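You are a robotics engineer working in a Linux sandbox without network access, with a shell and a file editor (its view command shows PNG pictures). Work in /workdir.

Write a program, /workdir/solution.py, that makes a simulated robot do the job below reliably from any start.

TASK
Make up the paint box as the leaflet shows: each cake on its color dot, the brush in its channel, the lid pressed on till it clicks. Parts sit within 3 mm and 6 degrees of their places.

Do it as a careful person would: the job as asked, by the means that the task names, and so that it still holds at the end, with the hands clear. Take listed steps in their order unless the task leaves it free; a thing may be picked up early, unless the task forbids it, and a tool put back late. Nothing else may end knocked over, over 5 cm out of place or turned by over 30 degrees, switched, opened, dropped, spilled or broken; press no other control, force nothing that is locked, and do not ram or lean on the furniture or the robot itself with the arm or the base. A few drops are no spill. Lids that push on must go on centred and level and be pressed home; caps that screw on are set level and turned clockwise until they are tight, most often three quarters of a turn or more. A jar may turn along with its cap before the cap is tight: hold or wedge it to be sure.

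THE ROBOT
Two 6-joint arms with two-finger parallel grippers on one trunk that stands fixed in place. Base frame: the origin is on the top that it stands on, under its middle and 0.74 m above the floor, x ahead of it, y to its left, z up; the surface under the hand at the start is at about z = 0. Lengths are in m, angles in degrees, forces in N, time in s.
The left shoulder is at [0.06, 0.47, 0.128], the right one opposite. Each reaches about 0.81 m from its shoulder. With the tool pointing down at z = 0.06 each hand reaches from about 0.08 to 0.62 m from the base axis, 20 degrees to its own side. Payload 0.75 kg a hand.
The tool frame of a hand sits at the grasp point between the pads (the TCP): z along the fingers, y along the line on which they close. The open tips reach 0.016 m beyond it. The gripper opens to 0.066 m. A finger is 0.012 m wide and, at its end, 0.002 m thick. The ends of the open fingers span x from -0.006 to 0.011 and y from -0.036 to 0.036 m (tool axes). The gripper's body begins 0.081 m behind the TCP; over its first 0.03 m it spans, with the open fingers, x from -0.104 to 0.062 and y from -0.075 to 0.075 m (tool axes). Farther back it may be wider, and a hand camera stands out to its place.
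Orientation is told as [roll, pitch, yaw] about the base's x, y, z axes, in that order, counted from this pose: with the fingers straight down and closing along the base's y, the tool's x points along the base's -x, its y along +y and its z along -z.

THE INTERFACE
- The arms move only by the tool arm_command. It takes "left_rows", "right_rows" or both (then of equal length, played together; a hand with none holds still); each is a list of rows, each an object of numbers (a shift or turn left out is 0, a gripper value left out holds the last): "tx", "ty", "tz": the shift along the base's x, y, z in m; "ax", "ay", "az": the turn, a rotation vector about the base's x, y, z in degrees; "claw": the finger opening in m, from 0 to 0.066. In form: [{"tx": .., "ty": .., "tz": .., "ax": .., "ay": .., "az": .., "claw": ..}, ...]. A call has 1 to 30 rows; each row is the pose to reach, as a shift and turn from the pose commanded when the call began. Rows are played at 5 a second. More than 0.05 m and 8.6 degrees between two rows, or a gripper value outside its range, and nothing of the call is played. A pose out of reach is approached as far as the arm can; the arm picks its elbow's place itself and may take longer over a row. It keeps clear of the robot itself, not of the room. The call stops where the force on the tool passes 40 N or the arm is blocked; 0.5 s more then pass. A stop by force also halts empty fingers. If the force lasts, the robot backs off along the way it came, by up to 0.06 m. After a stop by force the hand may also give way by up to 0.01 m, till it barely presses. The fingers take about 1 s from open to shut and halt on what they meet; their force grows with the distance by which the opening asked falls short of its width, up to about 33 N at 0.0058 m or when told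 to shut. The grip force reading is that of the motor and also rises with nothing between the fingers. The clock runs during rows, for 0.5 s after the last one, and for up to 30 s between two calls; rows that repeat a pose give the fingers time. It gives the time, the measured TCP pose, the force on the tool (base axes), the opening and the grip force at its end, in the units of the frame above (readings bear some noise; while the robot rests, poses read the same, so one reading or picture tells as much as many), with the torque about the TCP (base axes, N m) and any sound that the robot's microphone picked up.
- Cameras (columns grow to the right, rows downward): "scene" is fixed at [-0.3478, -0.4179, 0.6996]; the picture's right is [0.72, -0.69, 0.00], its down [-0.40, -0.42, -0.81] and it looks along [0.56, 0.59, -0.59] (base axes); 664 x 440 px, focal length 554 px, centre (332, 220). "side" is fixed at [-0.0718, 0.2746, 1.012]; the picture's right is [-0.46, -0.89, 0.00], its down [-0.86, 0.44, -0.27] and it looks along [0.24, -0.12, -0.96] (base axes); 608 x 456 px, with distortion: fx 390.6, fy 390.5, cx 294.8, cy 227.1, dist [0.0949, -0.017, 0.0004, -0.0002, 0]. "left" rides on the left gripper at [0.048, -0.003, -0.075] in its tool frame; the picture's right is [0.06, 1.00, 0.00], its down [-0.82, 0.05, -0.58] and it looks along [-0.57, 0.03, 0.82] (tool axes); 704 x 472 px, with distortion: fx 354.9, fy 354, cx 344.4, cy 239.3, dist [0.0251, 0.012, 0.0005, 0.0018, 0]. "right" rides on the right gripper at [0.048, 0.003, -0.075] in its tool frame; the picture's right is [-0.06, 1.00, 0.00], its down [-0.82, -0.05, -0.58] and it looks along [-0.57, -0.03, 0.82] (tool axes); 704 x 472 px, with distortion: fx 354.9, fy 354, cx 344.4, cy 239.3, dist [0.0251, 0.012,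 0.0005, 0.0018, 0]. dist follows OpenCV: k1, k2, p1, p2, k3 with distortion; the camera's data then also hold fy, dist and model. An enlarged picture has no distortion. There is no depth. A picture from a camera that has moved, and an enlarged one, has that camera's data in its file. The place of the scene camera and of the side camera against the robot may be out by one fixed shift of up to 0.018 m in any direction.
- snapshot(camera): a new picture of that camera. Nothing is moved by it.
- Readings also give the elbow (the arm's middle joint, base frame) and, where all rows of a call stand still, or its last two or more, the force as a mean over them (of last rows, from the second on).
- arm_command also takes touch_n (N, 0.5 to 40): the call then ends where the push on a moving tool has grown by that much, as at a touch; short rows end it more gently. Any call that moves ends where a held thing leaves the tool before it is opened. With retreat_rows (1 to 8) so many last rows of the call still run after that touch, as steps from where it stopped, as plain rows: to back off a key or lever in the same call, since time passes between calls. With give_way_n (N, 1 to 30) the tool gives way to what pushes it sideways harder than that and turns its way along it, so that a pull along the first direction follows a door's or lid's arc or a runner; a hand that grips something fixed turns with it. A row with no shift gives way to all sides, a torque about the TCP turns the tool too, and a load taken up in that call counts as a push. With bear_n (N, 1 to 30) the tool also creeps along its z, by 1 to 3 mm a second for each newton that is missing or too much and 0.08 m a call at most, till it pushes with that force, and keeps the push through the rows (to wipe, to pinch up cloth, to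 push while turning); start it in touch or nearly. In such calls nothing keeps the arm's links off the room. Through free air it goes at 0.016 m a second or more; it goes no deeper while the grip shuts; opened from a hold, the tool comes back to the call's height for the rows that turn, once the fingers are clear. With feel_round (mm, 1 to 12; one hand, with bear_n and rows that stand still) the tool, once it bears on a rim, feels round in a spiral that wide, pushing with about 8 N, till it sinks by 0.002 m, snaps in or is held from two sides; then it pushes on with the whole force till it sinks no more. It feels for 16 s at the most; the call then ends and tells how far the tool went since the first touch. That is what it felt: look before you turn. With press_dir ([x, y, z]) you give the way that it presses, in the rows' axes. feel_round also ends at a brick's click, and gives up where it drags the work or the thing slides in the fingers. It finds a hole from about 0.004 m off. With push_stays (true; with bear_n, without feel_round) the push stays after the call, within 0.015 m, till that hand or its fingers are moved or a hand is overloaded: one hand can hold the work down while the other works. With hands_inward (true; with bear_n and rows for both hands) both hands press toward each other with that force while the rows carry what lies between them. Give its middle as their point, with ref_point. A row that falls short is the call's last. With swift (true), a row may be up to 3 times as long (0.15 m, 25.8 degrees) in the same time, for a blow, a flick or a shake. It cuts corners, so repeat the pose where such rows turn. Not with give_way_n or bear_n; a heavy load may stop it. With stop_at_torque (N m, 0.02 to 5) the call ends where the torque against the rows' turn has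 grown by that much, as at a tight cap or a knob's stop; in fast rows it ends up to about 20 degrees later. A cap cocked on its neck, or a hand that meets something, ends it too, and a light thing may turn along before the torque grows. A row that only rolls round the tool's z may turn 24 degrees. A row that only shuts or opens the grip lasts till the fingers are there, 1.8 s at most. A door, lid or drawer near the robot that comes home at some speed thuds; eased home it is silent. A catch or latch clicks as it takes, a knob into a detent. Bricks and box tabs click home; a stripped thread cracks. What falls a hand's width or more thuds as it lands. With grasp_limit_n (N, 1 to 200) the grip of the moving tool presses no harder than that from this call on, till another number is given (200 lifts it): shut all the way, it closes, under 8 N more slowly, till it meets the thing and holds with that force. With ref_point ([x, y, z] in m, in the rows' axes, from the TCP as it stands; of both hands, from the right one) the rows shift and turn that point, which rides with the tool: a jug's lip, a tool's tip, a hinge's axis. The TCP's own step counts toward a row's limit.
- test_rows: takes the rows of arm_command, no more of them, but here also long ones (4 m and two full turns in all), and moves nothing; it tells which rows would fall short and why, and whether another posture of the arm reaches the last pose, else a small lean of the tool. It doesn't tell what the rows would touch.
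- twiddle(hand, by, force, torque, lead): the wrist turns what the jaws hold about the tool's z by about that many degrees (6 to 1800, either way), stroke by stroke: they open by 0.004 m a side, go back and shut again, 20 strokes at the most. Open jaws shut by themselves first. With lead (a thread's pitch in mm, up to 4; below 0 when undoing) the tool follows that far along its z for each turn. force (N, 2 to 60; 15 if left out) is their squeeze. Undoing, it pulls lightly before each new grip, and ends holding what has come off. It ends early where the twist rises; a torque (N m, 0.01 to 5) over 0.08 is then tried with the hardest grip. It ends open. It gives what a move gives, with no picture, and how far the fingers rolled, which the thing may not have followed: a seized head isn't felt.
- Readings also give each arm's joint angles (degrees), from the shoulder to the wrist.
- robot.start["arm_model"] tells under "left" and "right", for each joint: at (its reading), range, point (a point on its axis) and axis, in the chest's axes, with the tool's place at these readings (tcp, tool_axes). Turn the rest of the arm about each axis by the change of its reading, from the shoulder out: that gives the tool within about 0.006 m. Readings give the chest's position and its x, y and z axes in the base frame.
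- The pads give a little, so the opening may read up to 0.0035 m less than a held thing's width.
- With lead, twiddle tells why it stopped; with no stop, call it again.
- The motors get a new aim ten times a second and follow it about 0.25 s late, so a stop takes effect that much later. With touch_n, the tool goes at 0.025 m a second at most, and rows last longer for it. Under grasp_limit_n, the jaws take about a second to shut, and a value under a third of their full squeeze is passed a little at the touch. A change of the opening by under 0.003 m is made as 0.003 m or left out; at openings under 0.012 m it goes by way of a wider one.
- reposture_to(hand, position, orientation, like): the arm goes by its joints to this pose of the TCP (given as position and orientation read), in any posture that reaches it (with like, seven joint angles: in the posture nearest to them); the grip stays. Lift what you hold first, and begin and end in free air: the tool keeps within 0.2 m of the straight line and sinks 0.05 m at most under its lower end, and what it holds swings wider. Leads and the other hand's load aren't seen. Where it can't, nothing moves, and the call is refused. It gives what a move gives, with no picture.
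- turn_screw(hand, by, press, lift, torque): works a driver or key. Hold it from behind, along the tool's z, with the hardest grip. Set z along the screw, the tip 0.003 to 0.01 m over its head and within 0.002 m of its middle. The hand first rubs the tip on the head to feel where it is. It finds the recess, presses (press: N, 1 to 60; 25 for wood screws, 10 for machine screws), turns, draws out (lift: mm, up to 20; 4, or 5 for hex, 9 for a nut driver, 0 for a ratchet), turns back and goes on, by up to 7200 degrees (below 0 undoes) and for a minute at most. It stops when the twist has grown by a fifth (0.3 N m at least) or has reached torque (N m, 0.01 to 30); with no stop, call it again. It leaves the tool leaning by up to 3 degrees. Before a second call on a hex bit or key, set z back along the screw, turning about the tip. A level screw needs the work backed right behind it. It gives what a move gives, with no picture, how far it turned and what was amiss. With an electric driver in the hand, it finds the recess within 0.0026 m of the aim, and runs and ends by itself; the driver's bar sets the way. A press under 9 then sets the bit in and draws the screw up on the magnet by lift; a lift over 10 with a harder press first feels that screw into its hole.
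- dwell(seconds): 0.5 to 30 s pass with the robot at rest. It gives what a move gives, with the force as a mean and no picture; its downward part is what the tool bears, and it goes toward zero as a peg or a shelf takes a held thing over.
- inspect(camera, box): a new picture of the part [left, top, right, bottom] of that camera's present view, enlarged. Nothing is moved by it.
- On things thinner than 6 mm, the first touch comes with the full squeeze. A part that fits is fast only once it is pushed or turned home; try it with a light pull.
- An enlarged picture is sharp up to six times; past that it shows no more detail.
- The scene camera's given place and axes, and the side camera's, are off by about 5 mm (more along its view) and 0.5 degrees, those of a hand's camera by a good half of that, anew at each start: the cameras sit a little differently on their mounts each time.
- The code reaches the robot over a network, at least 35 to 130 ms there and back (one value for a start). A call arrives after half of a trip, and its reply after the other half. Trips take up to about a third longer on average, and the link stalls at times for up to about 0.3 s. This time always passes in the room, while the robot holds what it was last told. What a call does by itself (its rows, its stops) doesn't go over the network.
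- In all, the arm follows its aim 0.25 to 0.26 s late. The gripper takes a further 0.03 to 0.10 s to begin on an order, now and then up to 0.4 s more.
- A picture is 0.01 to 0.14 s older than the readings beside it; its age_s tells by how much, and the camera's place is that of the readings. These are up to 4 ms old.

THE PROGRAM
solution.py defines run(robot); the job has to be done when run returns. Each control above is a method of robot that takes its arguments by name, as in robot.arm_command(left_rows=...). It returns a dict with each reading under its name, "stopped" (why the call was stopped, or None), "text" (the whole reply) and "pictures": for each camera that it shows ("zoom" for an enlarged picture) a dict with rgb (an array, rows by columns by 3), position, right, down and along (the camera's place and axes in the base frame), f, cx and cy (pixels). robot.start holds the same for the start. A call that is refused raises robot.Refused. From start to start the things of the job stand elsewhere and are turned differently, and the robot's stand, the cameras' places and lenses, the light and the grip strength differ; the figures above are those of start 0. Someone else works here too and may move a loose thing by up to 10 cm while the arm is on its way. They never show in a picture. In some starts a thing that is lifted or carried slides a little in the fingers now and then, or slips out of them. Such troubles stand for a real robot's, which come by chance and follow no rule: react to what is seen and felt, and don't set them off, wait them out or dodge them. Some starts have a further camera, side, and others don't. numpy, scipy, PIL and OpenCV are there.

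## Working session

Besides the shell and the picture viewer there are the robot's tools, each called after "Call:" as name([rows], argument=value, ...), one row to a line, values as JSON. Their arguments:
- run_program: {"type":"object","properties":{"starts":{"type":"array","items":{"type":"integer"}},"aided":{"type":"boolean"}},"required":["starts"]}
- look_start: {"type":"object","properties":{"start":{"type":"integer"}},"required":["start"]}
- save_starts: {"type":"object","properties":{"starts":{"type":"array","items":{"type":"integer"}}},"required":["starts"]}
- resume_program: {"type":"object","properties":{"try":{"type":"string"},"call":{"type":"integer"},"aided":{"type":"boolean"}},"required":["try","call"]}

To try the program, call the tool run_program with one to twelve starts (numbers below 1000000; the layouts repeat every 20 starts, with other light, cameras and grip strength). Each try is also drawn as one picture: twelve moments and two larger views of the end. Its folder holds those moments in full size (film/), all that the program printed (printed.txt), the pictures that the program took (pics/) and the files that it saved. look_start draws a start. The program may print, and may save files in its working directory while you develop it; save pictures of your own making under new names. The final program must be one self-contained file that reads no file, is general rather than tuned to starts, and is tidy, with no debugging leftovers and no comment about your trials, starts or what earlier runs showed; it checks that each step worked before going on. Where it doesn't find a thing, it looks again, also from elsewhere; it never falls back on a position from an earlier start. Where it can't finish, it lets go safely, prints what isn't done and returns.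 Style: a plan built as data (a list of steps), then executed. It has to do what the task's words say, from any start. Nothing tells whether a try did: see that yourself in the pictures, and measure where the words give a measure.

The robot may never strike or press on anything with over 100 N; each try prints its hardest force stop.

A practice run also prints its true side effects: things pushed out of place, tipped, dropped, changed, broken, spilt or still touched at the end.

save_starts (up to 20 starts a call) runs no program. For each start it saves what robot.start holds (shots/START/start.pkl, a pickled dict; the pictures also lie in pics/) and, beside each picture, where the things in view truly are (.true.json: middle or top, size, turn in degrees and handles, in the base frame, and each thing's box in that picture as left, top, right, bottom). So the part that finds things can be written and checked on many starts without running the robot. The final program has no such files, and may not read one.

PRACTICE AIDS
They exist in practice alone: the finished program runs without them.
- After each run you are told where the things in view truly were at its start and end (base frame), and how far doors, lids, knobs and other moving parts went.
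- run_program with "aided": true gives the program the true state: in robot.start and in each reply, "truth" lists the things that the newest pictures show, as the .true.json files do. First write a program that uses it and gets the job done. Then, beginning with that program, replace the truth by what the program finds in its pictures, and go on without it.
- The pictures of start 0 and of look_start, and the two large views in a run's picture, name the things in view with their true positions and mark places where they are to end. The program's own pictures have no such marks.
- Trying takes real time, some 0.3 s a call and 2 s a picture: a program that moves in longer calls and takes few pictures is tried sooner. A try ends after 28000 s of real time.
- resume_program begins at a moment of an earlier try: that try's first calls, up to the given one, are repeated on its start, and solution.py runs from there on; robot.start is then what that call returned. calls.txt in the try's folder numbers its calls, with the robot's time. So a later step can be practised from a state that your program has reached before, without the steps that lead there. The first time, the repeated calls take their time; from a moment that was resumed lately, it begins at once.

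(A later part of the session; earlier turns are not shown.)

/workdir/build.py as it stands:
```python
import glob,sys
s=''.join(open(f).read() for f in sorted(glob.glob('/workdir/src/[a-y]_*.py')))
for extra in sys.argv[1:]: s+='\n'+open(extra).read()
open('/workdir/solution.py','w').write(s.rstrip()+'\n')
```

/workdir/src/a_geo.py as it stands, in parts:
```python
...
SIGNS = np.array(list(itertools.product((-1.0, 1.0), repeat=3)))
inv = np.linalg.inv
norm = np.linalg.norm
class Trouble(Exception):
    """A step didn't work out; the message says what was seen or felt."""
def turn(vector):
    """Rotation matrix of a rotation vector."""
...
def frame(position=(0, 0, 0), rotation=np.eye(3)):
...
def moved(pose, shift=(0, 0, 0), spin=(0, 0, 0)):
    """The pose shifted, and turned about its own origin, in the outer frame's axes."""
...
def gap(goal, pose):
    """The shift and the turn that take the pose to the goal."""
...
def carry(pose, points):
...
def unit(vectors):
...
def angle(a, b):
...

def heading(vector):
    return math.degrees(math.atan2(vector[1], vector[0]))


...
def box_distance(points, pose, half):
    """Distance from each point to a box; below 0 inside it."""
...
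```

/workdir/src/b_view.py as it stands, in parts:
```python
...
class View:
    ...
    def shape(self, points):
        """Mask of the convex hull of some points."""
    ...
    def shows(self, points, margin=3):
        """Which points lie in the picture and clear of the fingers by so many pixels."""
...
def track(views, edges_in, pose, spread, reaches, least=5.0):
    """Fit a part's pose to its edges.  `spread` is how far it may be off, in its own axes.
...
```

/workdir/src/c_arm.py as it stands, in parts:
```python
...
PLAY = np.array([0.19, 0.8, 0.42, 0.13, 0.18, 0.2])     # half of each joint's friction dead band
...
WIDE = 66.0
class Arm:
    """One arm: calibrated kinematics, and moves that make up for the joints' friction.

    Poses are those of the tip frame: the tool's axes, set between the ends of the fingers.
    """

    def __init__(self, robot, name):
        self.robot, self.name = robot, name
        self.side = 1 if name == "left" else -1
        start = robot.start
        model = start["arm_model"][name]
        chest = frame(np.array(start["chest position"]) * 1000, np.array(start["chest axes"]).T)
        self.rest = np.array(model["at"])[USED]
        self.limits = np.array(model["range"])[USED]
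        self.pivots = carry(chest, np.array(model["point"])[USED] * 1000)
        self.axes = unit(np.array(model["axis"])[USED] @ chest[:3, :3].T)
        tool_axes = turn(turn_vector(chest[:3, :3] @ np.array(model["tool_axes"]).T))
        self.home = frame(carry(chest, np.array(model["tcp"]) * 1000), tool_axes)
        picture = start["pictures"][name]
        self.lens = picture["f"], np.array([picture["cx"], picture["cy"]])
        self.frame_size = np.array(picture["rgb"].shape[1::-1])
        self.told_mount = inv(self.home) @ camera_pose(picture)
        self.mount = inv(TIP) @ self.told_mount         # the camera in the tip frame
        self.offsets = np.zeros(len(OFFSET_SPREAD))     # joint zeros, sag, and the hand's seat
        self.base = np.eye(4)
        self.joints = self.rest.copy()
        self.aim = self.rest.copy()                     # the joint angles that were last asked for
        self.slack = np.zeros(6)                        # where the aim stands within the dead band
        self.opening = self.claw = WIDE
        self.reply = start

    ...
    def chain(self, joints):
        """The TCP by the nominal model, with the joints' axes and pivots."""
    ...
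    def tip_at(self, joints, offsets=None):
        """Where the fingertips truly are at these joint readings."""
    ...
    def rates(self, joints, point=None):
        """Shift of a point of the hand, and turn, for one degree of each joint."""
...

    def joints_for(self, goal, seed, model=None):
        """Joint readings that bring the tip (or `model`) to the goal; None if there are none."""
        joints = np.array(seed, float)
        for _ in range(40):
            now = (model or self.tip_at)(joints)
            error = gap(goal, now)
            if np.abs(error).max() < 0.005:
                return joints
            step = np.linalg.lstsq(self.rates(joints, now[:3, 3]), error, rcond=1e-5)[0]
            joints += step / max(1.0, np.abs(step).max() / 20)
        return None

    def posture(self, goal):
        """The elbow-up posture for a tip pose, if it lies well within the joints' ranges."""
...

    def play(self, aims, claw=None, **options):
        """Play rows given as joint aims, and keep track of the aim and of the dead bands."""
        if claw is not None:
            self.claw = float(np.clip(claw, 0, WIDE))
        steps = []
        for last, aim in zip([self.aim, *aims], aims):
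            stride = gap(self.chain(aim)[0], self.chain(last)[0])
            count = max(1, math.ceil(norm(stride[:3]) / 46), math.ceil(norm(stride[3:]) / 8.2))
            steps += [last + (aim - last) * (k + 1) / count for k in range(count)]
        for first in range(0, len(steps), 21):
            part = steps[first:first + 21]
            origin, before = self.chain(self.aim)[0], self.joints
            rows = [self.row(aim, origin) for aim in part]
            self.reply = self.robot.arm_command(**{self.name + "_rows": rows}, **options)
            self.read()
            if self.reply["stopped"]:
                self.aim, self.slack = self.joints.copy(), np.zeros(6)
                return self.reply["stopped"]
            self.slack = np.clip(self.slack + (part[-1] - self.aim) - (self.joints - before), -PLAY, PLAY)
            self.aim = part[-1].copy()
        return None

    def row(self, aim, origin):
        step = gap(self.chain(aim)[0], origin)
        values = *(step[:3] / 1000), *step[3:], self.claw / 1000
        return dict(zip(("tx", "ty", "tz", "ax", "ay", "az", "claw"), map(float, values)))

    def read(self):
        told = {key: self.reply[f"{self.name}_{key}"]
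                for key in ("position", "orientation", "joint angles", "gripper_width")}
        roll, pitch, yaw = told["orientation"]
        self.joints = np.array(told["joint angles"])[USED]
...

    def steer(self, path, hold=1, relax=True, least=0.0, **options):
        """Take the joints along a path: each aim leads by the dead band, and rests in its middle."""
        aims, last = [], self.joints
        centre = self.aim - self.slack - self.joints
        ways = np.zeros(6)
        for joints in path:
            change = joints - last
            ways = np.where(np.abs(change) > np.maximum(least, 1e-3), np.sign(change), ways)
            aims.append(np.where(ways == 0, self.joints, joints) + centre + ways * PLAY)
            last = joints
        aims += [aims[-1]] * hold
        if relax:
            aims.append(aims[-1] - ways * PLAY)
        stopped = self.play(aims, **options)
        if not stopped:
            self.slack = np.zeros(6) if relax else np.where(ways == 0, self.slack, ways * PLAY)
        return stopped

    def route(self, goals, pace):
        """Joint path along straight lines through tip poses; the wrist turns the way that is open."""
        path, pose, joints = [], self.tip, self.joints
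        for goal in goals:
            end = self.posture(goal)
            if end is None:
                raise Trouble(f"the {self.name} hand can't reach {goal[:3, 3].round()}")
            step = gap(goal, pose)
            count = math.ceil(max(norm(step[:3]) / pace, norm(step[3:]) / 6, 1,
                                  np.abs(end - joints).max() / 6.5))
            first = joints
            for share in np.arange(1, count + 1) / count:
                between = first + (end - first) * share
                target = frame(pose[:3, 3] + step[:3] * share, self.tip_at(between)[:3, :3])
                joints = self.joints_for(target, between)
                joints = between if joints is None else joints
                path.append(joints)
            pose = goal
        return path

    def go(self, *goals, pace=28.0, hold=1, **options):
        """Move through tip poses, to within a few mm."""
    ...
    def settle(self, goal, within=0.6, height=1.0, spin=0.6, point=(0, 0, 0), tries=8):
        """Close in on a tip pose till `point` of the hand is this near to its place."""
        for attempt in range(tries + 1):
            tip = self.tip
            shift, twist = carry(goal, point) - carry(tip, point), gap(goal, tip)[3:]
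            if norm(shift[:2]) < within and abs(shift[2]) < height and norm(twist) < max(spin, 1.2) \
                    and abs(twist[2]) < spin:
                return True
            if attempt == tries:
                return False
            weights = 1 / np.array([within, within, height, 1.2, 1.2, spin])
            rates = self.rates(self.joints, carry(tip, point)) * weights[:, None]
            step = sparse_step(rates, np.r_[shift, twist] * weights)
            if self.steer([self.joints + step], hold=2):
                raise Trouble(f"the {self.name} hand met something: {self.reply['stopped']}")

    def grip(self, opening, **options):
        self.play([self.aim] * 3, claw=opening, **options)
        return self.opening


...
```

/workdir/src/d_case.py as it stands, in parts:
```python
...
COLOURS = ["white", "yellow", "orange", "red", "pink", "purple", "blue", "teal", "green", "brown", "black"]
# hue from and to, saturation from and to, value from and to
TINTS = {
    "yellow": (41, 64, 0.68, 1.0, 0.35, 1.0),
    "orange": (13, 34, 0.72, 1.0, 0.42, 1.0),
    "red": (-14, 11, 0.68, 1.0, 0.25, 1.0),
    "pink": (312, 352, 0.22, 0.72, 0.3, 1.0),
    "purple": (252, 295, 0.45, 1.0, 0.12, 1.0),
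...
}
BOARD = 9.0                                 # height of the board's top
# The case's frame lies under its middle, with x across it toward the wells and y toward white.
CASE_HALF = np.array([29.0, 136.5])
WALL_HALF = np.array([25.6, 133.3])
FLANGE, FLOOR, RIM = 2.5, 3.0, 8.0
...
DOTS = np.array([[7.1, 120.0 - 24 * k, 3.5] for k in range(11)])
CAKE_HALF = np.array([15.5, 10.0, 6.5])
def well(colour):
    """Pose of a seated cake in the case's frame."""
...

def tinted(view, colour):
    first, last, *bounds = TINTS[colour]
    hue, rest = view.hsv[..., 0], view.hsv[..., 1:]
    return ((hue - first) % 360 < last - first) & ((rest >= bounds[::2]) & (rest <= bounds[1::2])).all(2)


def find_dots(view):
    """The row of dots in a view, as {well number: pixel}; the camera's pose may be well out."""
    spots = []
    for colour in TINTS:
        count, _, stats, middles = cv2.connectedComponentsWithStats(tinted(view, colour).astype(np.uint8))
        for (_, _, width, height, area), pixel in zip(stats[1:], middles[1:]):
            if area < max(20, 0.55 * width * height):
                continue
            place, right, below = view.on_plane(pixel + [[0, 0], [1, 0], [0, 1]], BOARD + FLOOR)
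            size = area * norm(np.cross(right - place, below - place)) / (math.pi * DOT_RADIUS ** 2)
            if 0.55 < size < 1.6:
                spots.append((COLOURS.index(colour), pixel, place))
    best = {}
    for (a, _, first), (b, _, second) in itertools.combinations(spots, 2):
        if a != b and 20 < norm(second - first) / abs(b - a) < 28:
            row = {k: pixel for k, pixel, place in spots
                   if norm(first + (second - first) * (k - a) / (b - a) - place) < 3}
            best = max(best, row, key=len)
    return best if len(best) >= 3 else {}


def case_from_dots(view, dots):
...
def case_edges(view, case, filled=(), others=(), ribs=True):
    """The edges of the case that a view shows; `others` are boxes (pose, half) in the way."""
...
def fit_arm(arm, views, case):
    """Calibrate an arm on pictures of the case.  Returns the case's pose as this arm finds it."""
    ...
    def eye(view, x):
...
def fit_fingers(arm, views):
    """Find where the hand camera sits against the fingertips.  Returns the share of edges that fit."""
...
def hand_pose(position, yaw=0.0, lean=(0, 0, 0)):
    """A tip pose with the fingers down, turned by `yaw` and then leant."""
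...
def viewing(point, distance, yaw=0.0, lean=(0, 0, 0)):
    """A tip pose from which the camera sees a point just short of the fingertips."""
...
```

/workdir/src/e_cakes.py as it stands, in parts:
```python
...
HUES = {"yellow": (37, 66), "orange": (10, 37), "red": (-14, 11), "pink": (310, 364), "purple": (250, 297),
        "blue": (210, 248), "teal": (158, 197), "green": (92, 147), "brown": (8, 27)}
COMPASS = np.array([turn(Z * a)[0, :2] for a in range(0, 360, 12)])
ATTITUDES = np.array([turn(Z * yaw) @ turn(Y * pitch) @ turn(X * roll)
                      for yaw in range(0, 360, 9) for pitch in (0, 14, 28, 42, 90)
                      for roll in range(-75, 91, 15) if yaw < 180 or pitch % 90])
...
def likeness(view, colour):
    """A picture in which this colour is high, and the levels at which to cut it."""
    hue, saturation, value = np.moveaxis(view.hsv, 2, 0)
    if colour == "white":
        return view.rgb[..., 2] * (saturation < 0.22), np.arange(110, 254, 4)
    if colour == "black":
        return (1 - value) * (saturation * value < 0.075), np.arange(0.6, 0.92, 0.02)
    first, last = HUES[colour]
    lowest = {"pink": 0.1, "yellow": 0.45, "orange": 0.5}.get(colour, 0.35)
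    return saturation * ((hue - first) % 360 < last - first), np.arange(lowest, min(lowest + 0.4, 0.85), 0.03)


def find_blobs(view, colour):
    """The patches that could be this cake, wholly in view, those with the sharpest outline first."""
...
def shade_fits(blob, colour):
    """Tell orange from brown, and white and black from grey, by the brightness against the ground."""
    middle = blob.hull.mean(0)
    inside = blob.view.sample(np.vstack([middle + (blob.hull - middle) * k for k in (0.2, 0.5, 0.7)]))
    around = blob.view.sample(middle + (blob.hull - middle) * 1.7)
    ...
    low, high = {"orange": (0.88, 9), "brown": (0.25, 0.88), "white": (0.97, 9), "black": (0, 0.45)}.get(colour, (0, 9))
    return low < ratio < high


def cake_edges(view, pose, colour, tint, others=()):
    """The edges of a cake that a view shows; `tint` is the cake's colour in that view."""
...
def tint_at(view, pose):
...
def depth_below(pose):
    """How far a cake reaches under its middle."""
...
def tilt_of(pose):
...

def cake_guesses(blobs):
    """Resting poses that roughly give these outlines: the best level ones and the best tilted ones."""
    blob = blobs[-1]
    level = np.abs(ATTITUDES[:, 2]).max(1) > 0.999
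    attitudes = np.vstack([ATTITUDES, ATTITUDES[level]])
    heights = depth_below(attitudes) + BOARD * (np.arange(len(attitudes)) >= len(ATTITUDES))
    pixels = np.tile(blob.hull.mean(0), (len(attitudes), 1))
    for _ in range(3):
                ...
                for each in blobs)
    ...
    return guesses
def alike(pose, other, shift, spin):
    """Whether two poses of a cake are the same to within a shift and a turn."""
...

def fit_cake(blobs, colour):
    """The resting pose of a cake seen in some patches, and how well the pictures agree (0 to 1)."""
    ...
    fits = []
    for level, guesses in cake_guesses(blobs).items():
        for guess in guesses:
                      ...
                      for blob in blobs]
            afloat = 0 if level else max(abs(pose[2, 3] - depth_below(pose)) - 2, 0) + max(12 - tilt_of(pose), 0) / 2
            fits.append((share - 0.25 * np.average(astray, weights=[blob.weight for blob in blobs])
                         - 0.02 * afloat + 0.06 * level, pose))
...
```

View /workdir/v/a.png

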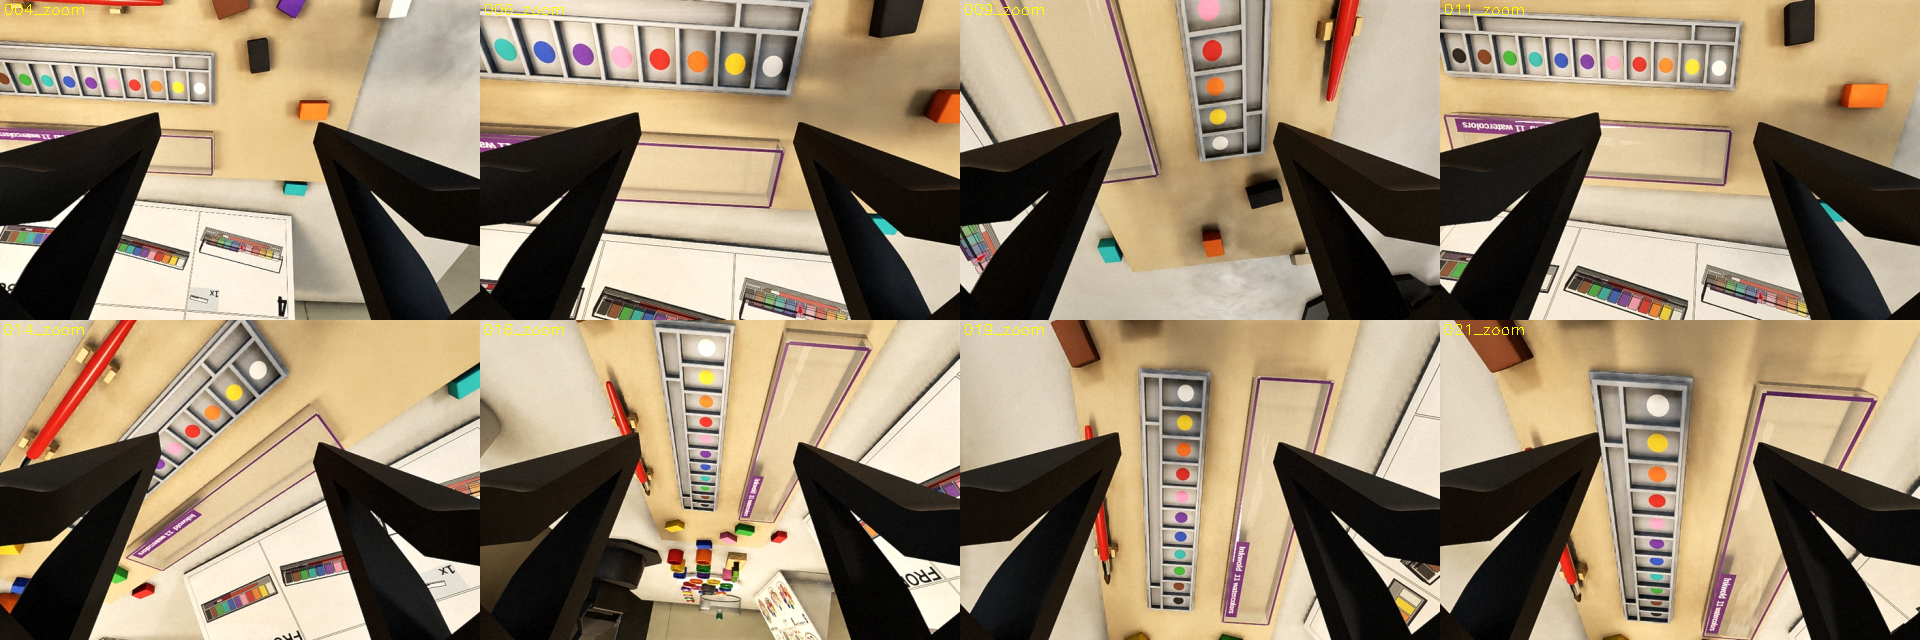

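```bash
cd /workdir && python3 - <<'E'
s=open('src/c_arm.py').read()
s=s.replace("        self.slack = np.zeros(6)                        # where the aim stands within the dead band\n",
"        self.lead = np.zeros(6)                         # aim less reading, midway in the dead band\n")
a=s.index("    def play("); b=s.index("    def row(")
s=s[:a]+'''    def play(self, aims, claw=None, **options):
        """Play rows given as joint aims.  Returns why they were cut short, if they were."""
        if claw is not None:
            self.claw = float(np.clip(claw, 0, WIDE))
        steps = []
        for last, aim in zip([self.aim, *aims], aims):
            stride = gap(self.chain(aim)[0], self.chain(last)[0])
            count = max(1, math.ceil(norm(stride[:3]) / 46), math.ceil(norm(stride[3:]) / 8.2))
            steps += [last + (aim - last) * (k + 1) / count for k in range(count)]
        for first in range(0, len(steps), 21):
            part = steps[first:first + 21]
            origin = self.chain(self.aim)[0]
            self.reply = self.robot.arm_command(**{self.name + "_rows": [self.row(aim, origin) for aim in part]},
                                                **options)
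            self.read()
            cut = self.reply["stopped"] or ("out of reach" in self.reply["text"] and "out of reach")
            if cut:
                self.aim = self.joints + self.lead
                return cut
            self.aim = part[-1].copy()
        return None

    def allows(self, goal):
        """Whether the robot would take the tip to this pose without meeting itself."""
        joints = self.posture(goal)
        if joints is None or norm((goal[:3, 3] - self.pivots[0])[:2]) > 260:
            return joints is not None
        rows = [self.row(joints + self.lead, self.chain(self.aim)[0])]
        return "would fall short" not in self.robot.test_rows(**{self.name + "_rows": rows})["text"]

'''+s[b:]
a=s.index("    def steer("); b=s.index("    def route(")
s=s[:a]+'''    def steer(self, path, hold=1, touching=False, **options):
        """Take the joints along a path: each aim leads by the dead band, and rests in its middle."""
        aims, last, ways = [], self.joints, np.zeros(6)
        for joints in path:
            ways = np.where(np.abs(joints - last) > 1e-3, np.sign(joints - last), ways)
            aims.append(joints + self.lead + ways * PLAY)
            last = joints
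        cut = self.play([*aims, *[aims[-1]] * hold, last + self.lead], **options)
        if not cut and not touching:
            self.lead = np.where(ways == 0, self.lead, self.aim - self.joints)
        return cut

'''+s[b:]
s=s.replace('''                raise Trouble(f"the {self.name} hand can't reach {goal[:3, 3].round()}")
            step''','''                raise Trouble(f"the {self.name} hand can't reach {goal[:3, 3].round()}")
            step''')
s=s.replace("            rates = self.rates(self.joints, carry(tip, point)) * weights[:, None]\n","            rates = self.true_rates(point) * weights[:, None]\n")
s=s.replace('''    def joints_for(''','''    def true_rates(self, point=(0, 0, 0)):
        """The same by the calibrated model, at the present posture, for a point in the tip frame."""
        now = self.tip @ frame(point)
        return np.array([gap(self.tip_at(self.joints + step) @ frame(point), now) for step in np.eye(6) / 10]).T * 10

    def joints_for(''')
open('src/c_arm.py','w').write(s)

s=open('src/d_case.py').read()
a=s.index("# hue from and to"); b=s.index("BOARD = 9.0")
s=s[:a]+'''TINTS = {                                   # hue from and to, saturation from and to
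    "yellow": (41, 64, 0.6, 1.0),
    "orange": (14, 36, 0.7, 1.0),
    "red": (-14, 11, 0.7, 1.0),
    "pink": (312, 355, 0.15, 0.7),
    "purple": (252, 295, 0.45, 1.0),
    "blue": (212, 248, 0.5, 1.0),
    "teal": (158, 195, 0.45, 1.0),
    "green": (92, 145, 0.45, 1.0),
    "brown": (10, 27, 0.5, 0.9),
    "white": (0, 360, 0.0, 0.15),
    "black": (0, 360, 0.0, 0.5),
}
'''+s[b:]
a=s.index("def tinted"); b=s.index("def find_dots")
s=s[:a]+'''def tinted(hsv, colour):
    first, last, least, most = TINTS[colour]
    return ((hsv[..., 0] - first) % 360 <= last - first) & (hsv[..., 1] >= least) & (hsv[..., 1] <= most)


'''+s[b:]
s=s.replace('''    for colour in TINTS:
        count, _, stats, middles = cv2.connectedComponentsWithStats(tinted(view, colour).astype(np.uint8))
''','''    for colour in COLOURS[1:9]:
        mask = tinted(view.hsv, colour) & (view.hsv[..., 1] * view.hsv[..., 2] > (0.35 if colour in COLOURS[:3] else 0.12))
        _, _, stats, middles = cv2.connectedComponentsWithStats(mask.astype(np.uint8))
''')
open('src/d_case.py','w').write(s)

s=open('src/e_cakes.py').read()
a=s.index("HUES = "); b=s.index("COMPASS = ")
s=s[:a]+s[b:]
s=s.replace("    first, last = HUES[colour]\n","    first, last = np.add(TINTS[colour][:2], (-4, 9 if colour == \"pink\" else 2))\n")
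s=s.replace('''    """Tell orange from brown, and white and black from grey, by the brightness against the ground."""''','''    """Whether a patch has this tint and, as tells orange from brown, the brightness against the ground."""''')
s=s.replace("    return low < ratio < high\n","    tint = cv2.cvtColor(np.median(inside, 0)[None, None] / 255, cv2.COLOR_RGB2HSV)[0, 0]\n    return low < ratio < high and tinted(tint, colour)\n")
s=s.replace("def cake_guesses(blobs):","def cake_guesses(blobs, floors):").replace('''    attitudes = np.vstack([ATTITUDES, ATTITUDES[level]])
    heights = depth_below(attitudes) + BOARD * (np.arange(len(attitudes)) >= len(ATTITUDES))
''','''    groups = [(floor, ATTITUDES[level] if floor == floors[-1] else ATTITUDES) for floor in floors]
    attitudes = np.vstack([group for _, group in groups])
    heights = np.concatenate([floor + depth_below(group) for floor, group in groups])
''')
s=s.replace("def fit_cake(blobs, colour):","def fit_cake(blobs, colour, floors=(0.0, BOARD)):").replace("cake_guesses(blobs).items()","cake_guesses(blobs, floors).items()")
s=s.replace('''            afloat = 0 if level else max(abs(pose[2, 3] - depth_below(pose)) - 2, 0) + max(12 - tilt_of(pose), 0) / 2
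''','''            foot = np.abs(pose[2, 3] - depth_below(pose) - floors[:-1]).min()
            afloat = 0 if level else max(foot - 2, 0) + max(10 - tilt_of(pose), 0) / 2
''')
s+='''def held_cake(view, colour, expected):
    """A cake's pose in the tip frame.  Between the pads it can only slide and roll."""
    tint = tint_at(view, view.tip @ expected)
    across = np.abs(expected[1, :3]) > 0.9
    spread = np.r_[np.where(across, 0.3, 1.5), np.where(across, 3.0, 0.5)]

    def fit(x, z, roll):
        guess = view.tip @ moved(expected, (x, 0, z), Y * roll)
        pose, share = track([view], lambda v, p: cake_edges(v, p, colour, tint), guess, spread,
                            (2.0, 1.2, 0.7, 0.4), 4)
        grip = inv(view.tip) @ pose
        return share - 0.01 * norm(gap(grip, expected) / (1, 1, 1, 3, 3, 3)), grip

    share, grip = fit(0, 0, 0)
    if share < 0.8:
        share, grip = max([(share, grip), *itertools.starmap(fit, itertools.product(
            (-6, -3, 0, 3, 6), (0, 4), (-30, -15, 0, 15, 30)))], key=lambda found: found[0])
    return grip, share


'''
open('src/e_cakes.py','w').write(s)
E
cat > src/f_room.py <<'E'
# ------------------------------------------------------------------ keeping clear

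BOARD_HALF = np.array([110.0, 300.0, BOARD / 2])
LID_HALF = np.array([29.0, 136.5, 8.5])
BRUSH_HALF = np.array([4.5, 91.0, 4.5])


def hand_points(opening):
    """Points on the hand's outside, in the tip frame."""
    fingers = [(x, side * (opening / 2 + y), -up)
               for up in (0, 4, 8, 13, 20, 28, 38, 50, 62, 75) for side in (-1, 1)
               for x in (-5 - 0.33 * up, 0, 5 + 0.2 * up) for y in (0.09 * up, 1.5 + 0.45 * up)]
    body = itertools.product((-107, -50, 0, 59), (-75, 0, 75), (-97, -127))
    camera = itertools.product((30, 62), (-22, 22), (-84,))
    wrist = itertools.product((-45, 45), (-45, 45), (-170, -220))
    return np.array([*fingers, *body, *camera, *wrist], float)


def clearance(tips, opening, boxes, load=None):
    """The least room that the hand has at some poses; its upper parts are given a wider berth."""
    points = hand_points(opening)
    points = points if load is None else np.vstack([points, load])
    berth = np.tile(0.06 * np.clip(-points[:, 2], 0, 100), len(tips))
    points = np.vstack([carry(tip, points) for tip in tips])
    return min((box_distance(points, *box) - berth).min() for box in boxes)


def backed(pose, distance):
    """A tip pose drawn back along the fingers."""
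    return pose @ frame((0, 0, -distance))


def lean_of(tip):
    return angle(-tip[:3, 2], Z)


def travel(arm, goal, boxes, load=None, **options):
    """Go to a pose by the first of several routes that keeps clear."""
    start, routes = arm.tip, []
    for rise, limit in ((0, 999), (25, 999), (50, 370), (90, 340), (150, 330)):
        height = max(start[2, 3], goal[2, 3]) + rise
        gates = [frame((min(pose[0, 3], limit), pose[1, 3], height), pose[:3, :3]) for pose in (start, goal)]
        stops = [gate for gate in gates if rise and arm.posture(gate) is not None] + [goal]
        tips = [arm.tip_at(joints) for joints in arm.route(stops, 20)]
        wanted = min(9, *(clearance([pose], arm.opening, boxes, load) - 2 for pose in (start, goal)))
        routes.append((clearance(tips, arm.opening, boxes, load) - wanted, stops))
        if routes[-1][0] >= 0:
            break
    arm.go(*max(routes, key=lambda route: route[0])[1], **options)


def best_pose(arm, choices, opening, boxes, depths=(0,), load=None, room=3.0):
    """The cheapest of some (cost, tip pose) that the arm can take, with lack of room as a cost too."""
    best = (math.inf, None)
    for cost, pose in sorted(choices, key=lambda choice: choice[0]):
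        if cost >= best[0]:
            break
        tips = [backed(pose, depth) for depth in depths]
        cost += max(room - clearance(tips, opening, boxes, load), 0) ** 2
        if cost < best[0] and arm.posture(tips[-1]) is not None and arm.allows(pose):
            best = cost, pose
    return best[1]


def cake_grasps(cake):
    """Ways to take a cake, with their costs.  Best is by its ends, square to its top."""
    for axis, sign in itertools.product(range(3), (-1, 1)):
        closing = cake[:3, axis] * sign
        slope = math.degrees(math.asin(np.clip(closing[2], -1, 1)))
        if abs(slope) > 50:
            continue
        level = unit(closing * (1, 1, 0))
        for skew, roll in itertools.product((0, -8, 8, -16, 16, -24, 24), range(-45, 46, 5)):
            tip = hand_pose(cake[:3, 3], heading(level) - 90, np.cross(level, Z) * (slope + skew))
            tip = tip @ frame(rotation=turn(Y * roll))
            up = cake[:3, np.abs(cake[2, :3] * (np.arange(3) != axis)).argmax()]
            up = up * np.sign(up[2])
            rise = np.abs(up @ cake[:3, :3]) @ CAKE_HALF - 7 + 4 * abs(up @ tip[:3, 0])
            tip[:3, 3] += up * rise
            askew = angle(-tip[:3, 2], cake[:3, 2] * np.sign(cake[2, 2]))
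            if axis == 0 and askew < 18:
                cost = (askew / 8) ** 2 / 2
            elif tilt_of(cake) < 58:
                cost = 4.0 + (askew / 40) ** 2
            else:
                cost = 4.0 + (askew / 40) ** 2 + 30 * (abs(closing @ cake[:3, 2]) > 0.9)
            yield cost + (skew / 9) ** 2 + (lean_of(tip) / 28) ** 2, tip


E
cat > src/g_job.py <<'E'
# ------------------------------------------------------------------ the job

REACH = 572.0           # from a shoulder, for careful work with the fingers straight down
CARRY = 52.0            # height of the fingertips while a cake is carried


class Bench:
    """The two arms, and what is known of the things before them."""

    def __init__(self, robot):
        self.arms = [Arm(robot, "left"), Arm(robot, "right")]
        self.active = None
        self.case = self.board = self.lid = self.brush = None
        self.sightings = {}         # colour: the patch in which that loose cake was last seen
        self.cakes = {}             # colour: its pose
        self.misread = []           # colours and places that turned out not to be cakes
        self.filled = set()

    # -- the room

    def boxes(self, without=()):
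        """Everything that the hand has to keep clear of."""
        board = self.board
        boxes = {
            "table": (frame((0, 0, -500)), np.array([2000, 2000, 500.0])),
            "board": (board, BOARD_HALF),
            "leaflet": (board @ frame((130, 0, -BOARD / 2), turn(Y * 26.5)) @ frame((200, 0, 0)),
                        np.array([200, 900, 400.0])),
            "clutter": (board @ frame((0, -640, 0)), np.array([300, 260, 52.0])),
            "case": (self.case, np.r_[WALL_HALF + 1, RIM]),
            "lid": (board @ frame((66, 0, 13)) if self.lid is None else self.lid, LID_HALF),
            "brush": (board @ frame((-95, 0, 17.5)) if self.brush is None else self.brush, BRUSH_HALF),
            **{arm.name: (frame(arm.pivots[0] * (1, 1, 0)), np.array([90, 90, 50.0])) for arm in self.arms},
            **{colour: (pose, CAKE_HALF) for colour, pose in self.cakes.items()},
            **{colour: (self.case @ well(colour), CAKE_HALF) for colour in self.filled},
        }
        return [box for name, box in boxes.items() if name not in without]

    def floors_at(self, place):
        """The heights at which a cake may rest near a place, the highest last."""
        if box_distance(place[None], self.case, np.r_[CASE_HALF, 99])[0] < 15:
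            return np.array([0, FLOOR, RIM, FLOOR + 2 * CAKE_HALF[2]]) + BOARD
        if box_distance(place[None], *self.boxes()[5])[0] < 15:
            return np.array([0, BOARD, BOARD + 2 * LID_HALF[2]])
        return np.array([0, BOARD])

    def park(self, arm):
        goal = hand_pose((230, arm.side * 370, 200))
        if self.board is None:
            arm.go(goal)
        else:
            travel(arm, goal, self.boxes(), claw=WIDE)

    def use(self, arm):
        """Give this arm the bench to itself."""
        if self.active is not arm:
            self.park(self.other(arm))
            self.active = arm
        return arm

    def other(self, arm):
        return self.arms[arm is self.arms[0]]

    def nearest(self, place):
        return min(self.arms, key=lambda arm: norm((place - arm.pivots[0])[:2]))

    # -- calibration

    def calibrate(self, arm):
        side = self.use(arm).side
        for x, y in ((250, 130), (210, 60), (290, 180), (170, 150)):
            arm.go(hand_pose((x, side * y, 190)), hold=2)
            views = [arm.look()]
            if dots := find_dots(views[0]):
                break
        else:
            raise Trouble("the case wasn't found")
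        case = case_from_dots(views[0], dots)
        target = np.array([case[0, 3] + 7, side * np.clip(side * case[1, 3] + 40, 50, 120), 12])
        for distance, yaw, lean, shift in (
                (70, 0, (0, 0, 0), 0), (80, 80, (0, 0, 0), -20), (130, 0, (0, 14, 0), 10),
                (110, -45, (0, -14, 0), 10), (120, -90, (-20, 0, 0), 0), (110, -90, (12, 0, 0), 40),
                (50, -90, (0, 0, 0), 40)):
            goal = viewing(target + Y * side * shift, distance, side * yaw, np.multiply(lean, (side, 1, 1)))
            if arm.posture(goal) is not None:
                arm.go(goal, hold=2)
                views.append(arm.look())
        fingers = fit_fingers(arm, views)
        case, error = fit_arm(arm, views, case)
        say(arm.name, "calibrated", fingers, error)
        if fingers < 0.5 or error > 1.5:
            raise Trouble(f"the {arm.name} arm's pictures of the case don't agree")
        if self.case is None:
            self.case, self.board = case, case @ frame((25, 0, -BOARD / 2))
        arm.base = self.case @ inv(case) @ arm.base

    def find_case(self, view, others=()):
        """Bring the case's pose up to date, as this view has it."""
        case, share = track([view], lambda v, p: case_edges(v, p, self.filled, others), self.case,
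                            [1.5, 1.5, 0.3, 0.1, 0.1, 0.6], (3, 2, 1, 0.6))
        say("  case", gap(case, self.case), share)
        return case, share

    # -- looking for cakes

    def scan(self, view):
        """Note the loose cakes that a view shows."""
        for colour in set(COLOURS) - self.filled:
            fits = []
            for blob in find_blobs(view, colour):
                x, y, _ = carry(inv(self.board), blob.place)
                if -280 < x < 215 and abs(y) < 560 and not any(
                        colour == other and norm(blob.place - place) < 15 for other, place in self.misread):
                    pose, score = fit_cake([blob], colour, self.floors_at(blob.place))
                    on_case = box_distance(blob.place[None], self.case, np.r_[CASE_HALF, 99])[0] < 0
                    blob.merit = score + min(blob.sharpness, 15) / 60 - 0.3 * (on_case and colour == "white") \
                        - max(abs(y) - 380, 0) / 400
                    fits.append((blob.merit, blob, pose))
            if fits:
                merit, blob, pose = max(fits, key=lambda fit: fit[0])
                if merit > (self.sightings[colour].merit if colour in self.sightings else 0.6):
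                    self.sightings[colour], self.cakes[colour] = blob, pose

    def stations(self, arm):
        """Poses from which an arm's camera sees its half of the bench."""
        middle = self.board[1, 3]
        poses = [hand_pose((x, middle + arm.side * y, 215), arm.side * yaw, Y * lean) for x, y, yaw, lean in (
            (350, 250, 0, 0), (270, 250, 0, 0), (230, 250, 0, 12), (230, 230, 0, 28), (215, 90, 0, 22),
            (300, 110, 0, 0), (330, 400, 0, 0), (260, 380, 0, 18))]
        return [pose for pose in poses if arm.posture(pose) is not None]

    def survey(self, arm, count=4):
        self.use(arm)
        for pose in self.stations(arm)[:count]:
            travel(arm, pose, self.boxes(), hold=2, claw=WIDE)
            self.scan(arm.look())

    def search(self, colour, near):
        """Look round till the cake shows, beginning near a place."""
        self.forget(colour)
        first = self.nearest(near)
        for arm in (first, self.other(first)):
            poses = [viewing(near * (1, 1, 0) - X * back, 200, 0, Y * lean) for back, lean in ((0, 0), (0, 20))]
            for pose in [*(poses if arm is first else []), *self.stations(arm)]:
                if arm.allows(pose) and clearance([pose], WIDE, self.boxes()) > 5:
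                    travel(self.use(arm), pose, self.boxes(), hold=2, claw=WIDE)
                    self.scan(arm.look())
                    if colour in self.cakes:
                        return
        self.misread.clear()
        raise Trouble(f"the {colour} cake wasn't found")

    def forget(self, colour):
        self.sightings.pop(colour, None)
        self.cakes.pop(colour, None)

    def see_cake(self, arm, colour, earlier):
        """Fit the cake to a fresh close picture, together with earlier patches that still hold."""
        place = self.cakes[colour][:3, 3]
        blobs = [blob for blob in find_blobs(arm.look(place, 42), colour) if norm((blob.place - place)[:2]) < 40]
        if not blobs:
            return None
        blob = min(blobs, key=lambda blob: norm(blob.place - place))
        floors = self.floors_at(blob.place)
        pose, score = fit_cake([*earlier, blob], colour, floors)
        if earlier and score < 0.65:
            pose, score = max((pose, score), fit_cake([blob], colour, floors), key=lambda fit: fit[1])
        say("  see", colour, pose[:3, 3], "tilt", tilt_of(pose), "score", score)
        if score < 0.5:
            return None
        self.cakes[colour] = pose
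        return blob

    # -- handling cakes

    def pick_cake(self, arm, colour):
        """Look closely at a cake, take it and lift it.  Returns its pose in the tip frame."""
        place = self.cakes[colour][:3, 3]
        others = self.boxes([colour])
        choices = [((yaw / 180) ** 2 + (norm(lean) / 15) ** 2, viewing(place, 75, yaw, lean))
                   for yaw in range(-150, 181, 30) for lean in ((0, 0, 0), Y * -15, Y * -25, Y * 15, X * 15, X * -15)]
        lookout = best_pose(arm, choices, WIDE, others, room=10)
        if lookout is None:
            raise Trouble(f"the {colour} cake is out of reach")
        travel(arm, lookout, self.boxes(), hold=2, claw=WIDE)
        blob = self.see_cake(arm, colour, [self.sightings[colour]] if colour in self.sightings else [])
        for attempt in range(3):
            if blob is None:
                self.misread.append((colour, place))
                self.search(colour, place)
                raise Trouble(f"the {colour} cake wasn't at its place any more")
            cake = self.cakes[colour]
            grasp = self.choose_grasp(arm, colour)
            travel(arm, backed(grasp, 38), self.boxes(), hold=2)
            blob = self.see_cake(arm, colour, [blob])
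            if blob is not None and alike(cake, self.cakes[colour], 4, 8):
                break
        else:
            raise Trouble(f"the pictures of the {colour} cake don't agree")
        fresh = self.cakes[colour]
        fresh = fresh @ frame(rotation=np.diag(np.sign(np.diag(cake[:3, :3].T @ fresh[:3, :3]))))
        grasp = fresh @ inv(cake) @ grasp
        axis = np.abs(grasp[:3, 1] @ fresh[:3, :3]).argmax()
        width = 2 * CAKE_HALF[axis]
        arm.go(backed(grasp, 14), claw=width + 11)
        arm.settle(backed(grasp, 12), 1.2, 2.5, 2.0, tries=3)
        arm.steer([arm.joints_for(grasp, arm.joints)], hold=2)
        arm.settle(grasp, 1.2, 0.8, 2.0, tries=3)
        say("  grasp off", gap(grasp, arm.tip), "lean", lean_of(grasp), "axis", axis)
        grip = inv(arm.tip) @ fresh
        grip = moved(grip, -Y * grip[1, 3], spin_onto(grip[:3, axis], Y * np.sign(grip[1, axis])))
        held = arm.grip(0, grasp_limit_n=SQUEEZE)
        say("  held", held)
        self.sightings.pop(colour, None)
        if not width - 4 < held < width + 2.5:
            arm.grip(width + 11)
            arm.go(backed(grasp, 45))
            raise Trouble(f"the fingers closed to {held:.0f} mm on the {colour} cake")
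        arm.go(backed(grasp, 12), moved(backed(grasp, 25), Z * max(CARRY - 20 - grasp[2, 3], 10)))
        return self.check_grip(arm, colour, grip, arm.look(carry(arm.tip, grip[:3, 3]), 26))

    def choose_grasp(self, arm, colour):
        cake, present = self.cakes[colour], arm.tip
        choices = [(cost + (norm(gap(pose, present)[3:]) / 400) ** 2, pose) for cost, pose in cake_grasps(cake)]
        width = {0: 2 * CAKE_HALF[0] + 11, 1: 2 * CAKE_HALF[1] + 11, 2: 2 * CAKE_HALF[2] + 11}
        grasp = best_pose(arm, choices, lambda pose: width[np.abs(pose[:3, 1] @ cake[:3, :3]).argmax()],
                          self.boxes([colour]), (0, 15, 38), room=2.5)
        if grasp is None:
            raise Trouble(f"the {colour} cake can't be reached")
        return grasp

    def check_grip(self, arm, colour, grip, view):
        found, share = held_cake(view, colour, grip)
        say("  grip", found[:3, 3], gap(found, grip), share)
        if arm.opening < 9 or share < 0.4:
            raise Trouble(f"the {colour} cake isn't seen between the fingers")
        return found

    def seat_pose(self, arm, colour, grip, case):
        """The tip pose that has the held cake seated in its well; None if this grip won't do."""
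        seat = case @ well(colour)
        tips = [seat @ frame(rotation=np.diag(flip)) @ inv(grip)
                for flip in ((1, 1, 1), (-1, -1, 1), (1, -1, -1), (-1, 1, -1))]
        tip = max(tips, key=lambda tip: -2 * tip[2, 2] + arm.side * tip[1, 0])
        lowest = carry(inv(case) @ tip, [(-5, 0, 0), (5, 0, 0)])[:, 2].min()
        if abs(grip[1, 0]) > 0.9 and lean_of(tip) < 22 and RIM - 1.5 < lowest < RIM + 5 \
                and norm((seat[:3, 3] - arm.pivots[0])[:2]) < REACH and arm.posture(moved(tip, Z * 25)) is not None:
            return tip
        return None

    def set_down(self, arm, colour, grip):
        """Lay the held cake flat on the table between the arms, ready to be taken again."""
        boxes = self.boxes([colour])
        spots = [carry(self.board, (-110 - x, y, 0)) * (1, 1, 0)
                 for x in (50, 85) for y in np.arange(-60, 61, 30) - self.board[1, 3]]
        spot = max(spots, key=lambda spot: min(min(box_distance(spot[None] + Z * 10, *box)[0] for box in boxes[2:]), 45)
                   - abs(spot[1]) / 30 + spot[0] / 30)
        choices = []
        for flip, yaw in itertools.product((0, 180), (0, 180)):
            flat = frame(spot, turn(Z * yaw) @ turn(X * flip)) @ inv(grip)
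            for roll in range(-60, 61, 5):
                tip = moved(flat, spin=flat[:3, 1] * roll)
                cake = tip @ grip
                tip[:3, 3] += spot + Z * (depth_below(cake) + 0.5) - cake[:3, 3]
                if lean_of(tip) < 52:
                    choices.append(((roll / 22) ** 2 + (lean_of(tip) / 30) ** 2 - 0.2 * arm.side * tip[1, 0], tip))
        tip = best_pose(arm, choices, arm.opening + 11, boxes, room=2)
        if tip is None:
            raise Trouble(f"there is no way to put the {colour} cake down")
        travel(arm, moved(tip, Z * 38), boxes, carry(grip, SIGNS * CAKE_HALF))
        arm.go(moved(tip, Z * 7))
        arm.settle(tip, 4, 0.8, 4, tries=3)
        self.cakes[colour] = arm.tip @ grip
        arm.grip(arm.opening + 13)
        arm.go(backed(tip, 40))

    def seat_cake(self, arm, colour, grip):
        """Line the held cake up with its well, lower it in and let go."""
        case, load = self.case, carry(grip, SIGNS * CAKE_HALF)
        tip = self.seat_pose(arm, colour, grip, case)
        travel(arm, moved(tip, Z * 34), self.boxes([colour]), load)
        arm.go(moved(tip, Z * 18), hold=2)
        for height in (8.5, 6.8):
            view = arm.look(carry(case, DOTS[COLOURS.index(colour)] - X * 7), 44)
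            grip = self.check_grip(arm, colour, grip, view)
            case, share = self.find_case(view, [(view.tip @ grip, CAKE_HALF)])
            tip = self.seat_pose(arm, colour, grip, case)
            if tip is None:
                return grip
            sole = carry(grip, Z * CAKE_HALF[2] * np.sign(grip[2, 2]))
            drift = arm.true_rates(sole)[:3, 1]
            goal = moved(tip, np.r_[drift[:2] / drift[2] * (height - 5), height])
            done = arm.settle(goal, 0.6 if height > 8 else 0.25, 1.0 if height > 8 else 0.7, 0.6, sole)
            say("  settled", done, gap(goal @ frame(sole), arm.tip @ frame(sole)))
        arm.sink(carry(arm.tip, sole)[2] - carry(tip, sole)[2] + 3, sole)
        say("  sunk", gap(tip @ frame(sole), arm.tip @ frame(sole)), arm.reply[arm.name + "_wrist_force"])
        arm.look(carry(case, DOTS[COLOURS.index(colour)] - X * 7), 44)
        arm.ease()
        arm.grip(2 * CAKE_HALF[0] + 8)
        arm.go(moved(tip, Z * 14), moved(tip, Z * 40), hold=2)
        view = arm.look(carry(case, DOTS[COLOURS.index(colour)] - X * 7), 44)
        seat = case @ well(colour)
        pose, share = track([view], lambda v, p: cake_edges(v, p, colour, tint_at(view, seat)), seat,
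                            [1, 1, 0.3, 0.3, 0.3, 2], (1.5, 0.8, 0.5), 4)
        say("  seated", gap(pose, seat), share)
        self.filled.add(colour)
        self.forget(colour)

    def place_cake(self, colour):
        for _ in range(3):
            if colour not in self.cakes:
                self.search(colour, self.case[:3, 3])
            place = self.cakes[colour][:3, 3]
            arm = self.nearest(place)
            placer = self.nearest((self.case @ well(colour))[:3, 3])
            if norm((place - placer.pivots[0])[:2]) < REACH:
                arm = placer
            say(colour, arm.name, place)
            grip = self.pick_cake(self.use(arm), colour)
            if self.seat_pose(arm, colour, grip, self.case) is not None:
                grip = self.seat_cake(arm, colour, grip)
            if grip is None:
                return
            self.set_down(arm, colour, grip)


SQUEEZE = 20
E
python3 - <<'E'
s=open('/workdir/src/f_room.py').read()
s=s.replace("        cost += max(room - clearance(tips, opening, boxes, load), 0) ** 2\n","        width = opening(pose) if callable(opening) else opening\n        cost += max(room - clearance(tips, width, boxes, load), 0) ** 2\n")
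open('/workdir/src/f_room.py','w').write(s)
s=open('/workdir/src/a_geo.py').read()
s=s.replace('''def heading(''','''def spin_onto(a, b):
    """The least turn that takes one direction to another."""
    return unit(np.cross(a, b)) * angle(a, b)


def heading(''')
open('/workdir/src/a_geo.py','w').write(s)
s=open('/workdir/src/c_arm.py').read()
s=s.replace('''    def grip(self''','''    def sink(self, depth, point=(0, 0, 0)):
        """Lower the hand by the shoulder alone, so that no other joint's friction adds scatter."""
        step = np.eye(6)[1] * -depth / self.true_rates(point)[2, 1]
        return self.steer([self.joints + step * share for share in (0.3, 0.6, 1)], hold=2, touching=True)

    def ease(self):
        """Stop pressing on whatever the hand touches."""
        self.play([self.joints + self.lead] * 2)

    def grip(self''')
s=s.replace('''            if self.steer([self.joints + step], hold=2):''','''            say("      settle", shift, twist, step, quiet=True)
            if self.steer([self.joints + step], hold=2):''')
open('/workdir/src/c_arm.py','w').write(s)
E
cat > dev.py <<'E'
import pickle,time,traceback
np.set_printoptions(precision=2,suppress=True,linewidth=200)
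LOG=[]; TAG=['']; LINES=[]; SPY=[None]
def fmt(a):
    if isinstance(a,(float,np.floating)): return '%.2f'%a
    if isinstance(a,(np.ndarray,list,tuple)) and len(a) and not isinstance(a[0],str): return '['+' '.join('%.2f'%x for x in np.ravel(a))+']'
    return str(a)
def say(*a,quiet=False):
    LINES.append('%4d|%3d '%(SPY[0].n,len(LOG)-1)+' '.join(fmt(x) for x in a))
class Spy:
    def __init__(s,robot): s.r=robot; s.start=robot.start; s.Refused=robot.Refused; s.n=0; s.truth=robot.start.get('truth'); SPY[0]=s
    def __getattr__(s,name):
        def f(**kw):
            s.n+=1; r=getattr(s.r,name)(**kw)
            if 'truth' in r: s.truth=r['truth']
            if name in('arm_command','test_rows'):
                extra=[l for l in r['text'].split('\n') if not l.startswith(('time','left_','right_','chest','left joints','right joints'))]
                if extra: say('   [%s]'%name,' | '.join(extra)[:300])
            if name=='inspect': s.pic={k:v for k,v in r['pictures']['zoom'].items() if k!='rgb'}
            return r
        return f
_look=Arm.look
def look(self,*a,**k):
    v=_look(self,*a,**k); v.n=self.robot.n
    LOG.append(dict(n=self.robot.n,h=self.name,tag=TAG[0],pic=self.robot.pic,joints=v.joints,eye=v.eye,tip=v.tip,opening=v.opening,truth=self.robot.truth,state=STATE[0]())); return v
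STATE=[lambda:None]
Arm.look=look
def dump(robot,**kw):
    st={k:v for k,v in robot.start.items()}
    st['pictures']={c:{**p,'rgb':np.zeros((p['rgb'].shape[0],p['rgb'].shape[1],0),np.uint8)} for c,p in st['pictures'].items()}
    pickle.dump(dict(start=st,log=LOG,**kw),open('log.pkl','wb'))
    open('log.txt','w').write('\n'.join(LINES)+'\n')
def watch(b):
    STATE[0]=lambda:dict(case=b.case,board=b.board,lid=b.lid,brush=b.brush,cakes=dict(b.cakes),filled=set(b.filled))
def cal_of(b): return {a.name:(a.mount,a.offsets,b.case,a.base) for a in b.arms}
E
cat > x2.py <<'E'
def run(robot):
    robot=Spy(robot); b=Bench(robot); watch(b)
    try:
        for arm in b.arms:
            b.calibrate(arm); b.survey(arm)
        say('found',sorted(b.cakes))
        for c in ['pink','blue','red','green','purple','orange','teal','white','yellow','brown','black']:
            try: b.place_cake(c)
            except Trouble as t:
                say('TROUBLE',t); b.active.grip(WIDE)
        b.park(b.active)
    except Exception: say(traceback.format_exc()); print(traceback.format_exc()[-600:])
    finally: dump(robot,cal=cal_of(b))
E
python3 build.py dev.py x2.py && python3 -c "import solution"
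```

```text
(no output)
```

Call:
run_program(starts=[22], aided=true)

```text
start 22: the program ran to its end; ended at 454 s after 304 calls; force stops 0; side effects: none; picture: runs/007_start22/film.png
truly, at the start (base frame, m): paint cake middle [0.268, 0.348, 0.007], turned 148.0 degrees; paint cake middle [0.216, -0.242, 0.016], turned 11.0 degrees; paint cake middle [0.316, 0.187, 0.016], turned -174.0 degrees; paint cake middle [0.274, -0.31, 0.016], turned -149.0 degrees; paint cake middle [0.388, -0.3, 0.016], turned 145.0 degrees; paint cake middle [0.201, 0.178, 0.016], turned -48.0 degrees; paint cake middle [0.172, -0.295, 0.01], turned 21.0 degrees; paint cake middle [0.417, 0.258, 0.012], turned -92.0 degrees; paint cake middle [0.343, -0.282, 0.016], turned 155.0 degrees; paint cake middle [0.355, 0.155, 0.016], turned 175.0 degrees; paint cake middle [0.347, 0.287, 0.007], turned 120.0 degrees; paint brush middle [0.202, -0.03, 0.022], turned -90.0 degrees; paint case lid middle [0.363, -0.03, 0.018], turned -90.0 degrees; paint kit board middle [0.297, -0.03, 0.011], turned -90.0 degrees; paint case middle [0.272, -0.03, 0.013], turned -90.0 degrees; paint box leaflet middle [0.567, -0.111, 0.133], turned -103.0 degrees
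truly, at the end (base frame, m): paint cake middle [0.281, 0.092, 0.021], turned 88.0 degrees; paint cake middle [0.141, -0.029, 0.007], turned -174.0 degrees; paint cake middle [0.28, 0.041, 0.024], turned 90.0 degrees; paint cake middle [0.282, -0.239, 0.016], turned -157.0 degrees; paint cake middle [0.276, -0.003, 0.019], turned 90.0 degrees; paint cake middle [0.164, 0.029, 0.007], turned -105.0 degrees; paint cake middle [0.172, -0.295, 0.01], turned 21.0 degrees; paint cake middle [0.136, 0.001, 0.007], turned 88.0 degrees; paint cake middle [0.279, -0.094, 0.024], turned -90.0 degrees; paint cake middle [0.135, 0.064, 0.007], turned 96.0 degrees; paint cake middle [0.136, 0.072, 0.02], turned 106.0 degrees; paint brush middle [0.202, -0.03, 0.022], turned -90.0 degrees; paint case lid middle [0.363, -0.03, 0.018], turned -90.0 degrees; day cup middle [0.21, -0.424, 0.015], turned -90.0 degrees; day cup middle [0.28, -0.403, 0.015], turned -90.0 degrees; timer battery middle [0.36, -0.417, 0.029], turned -90.0 degrees
```

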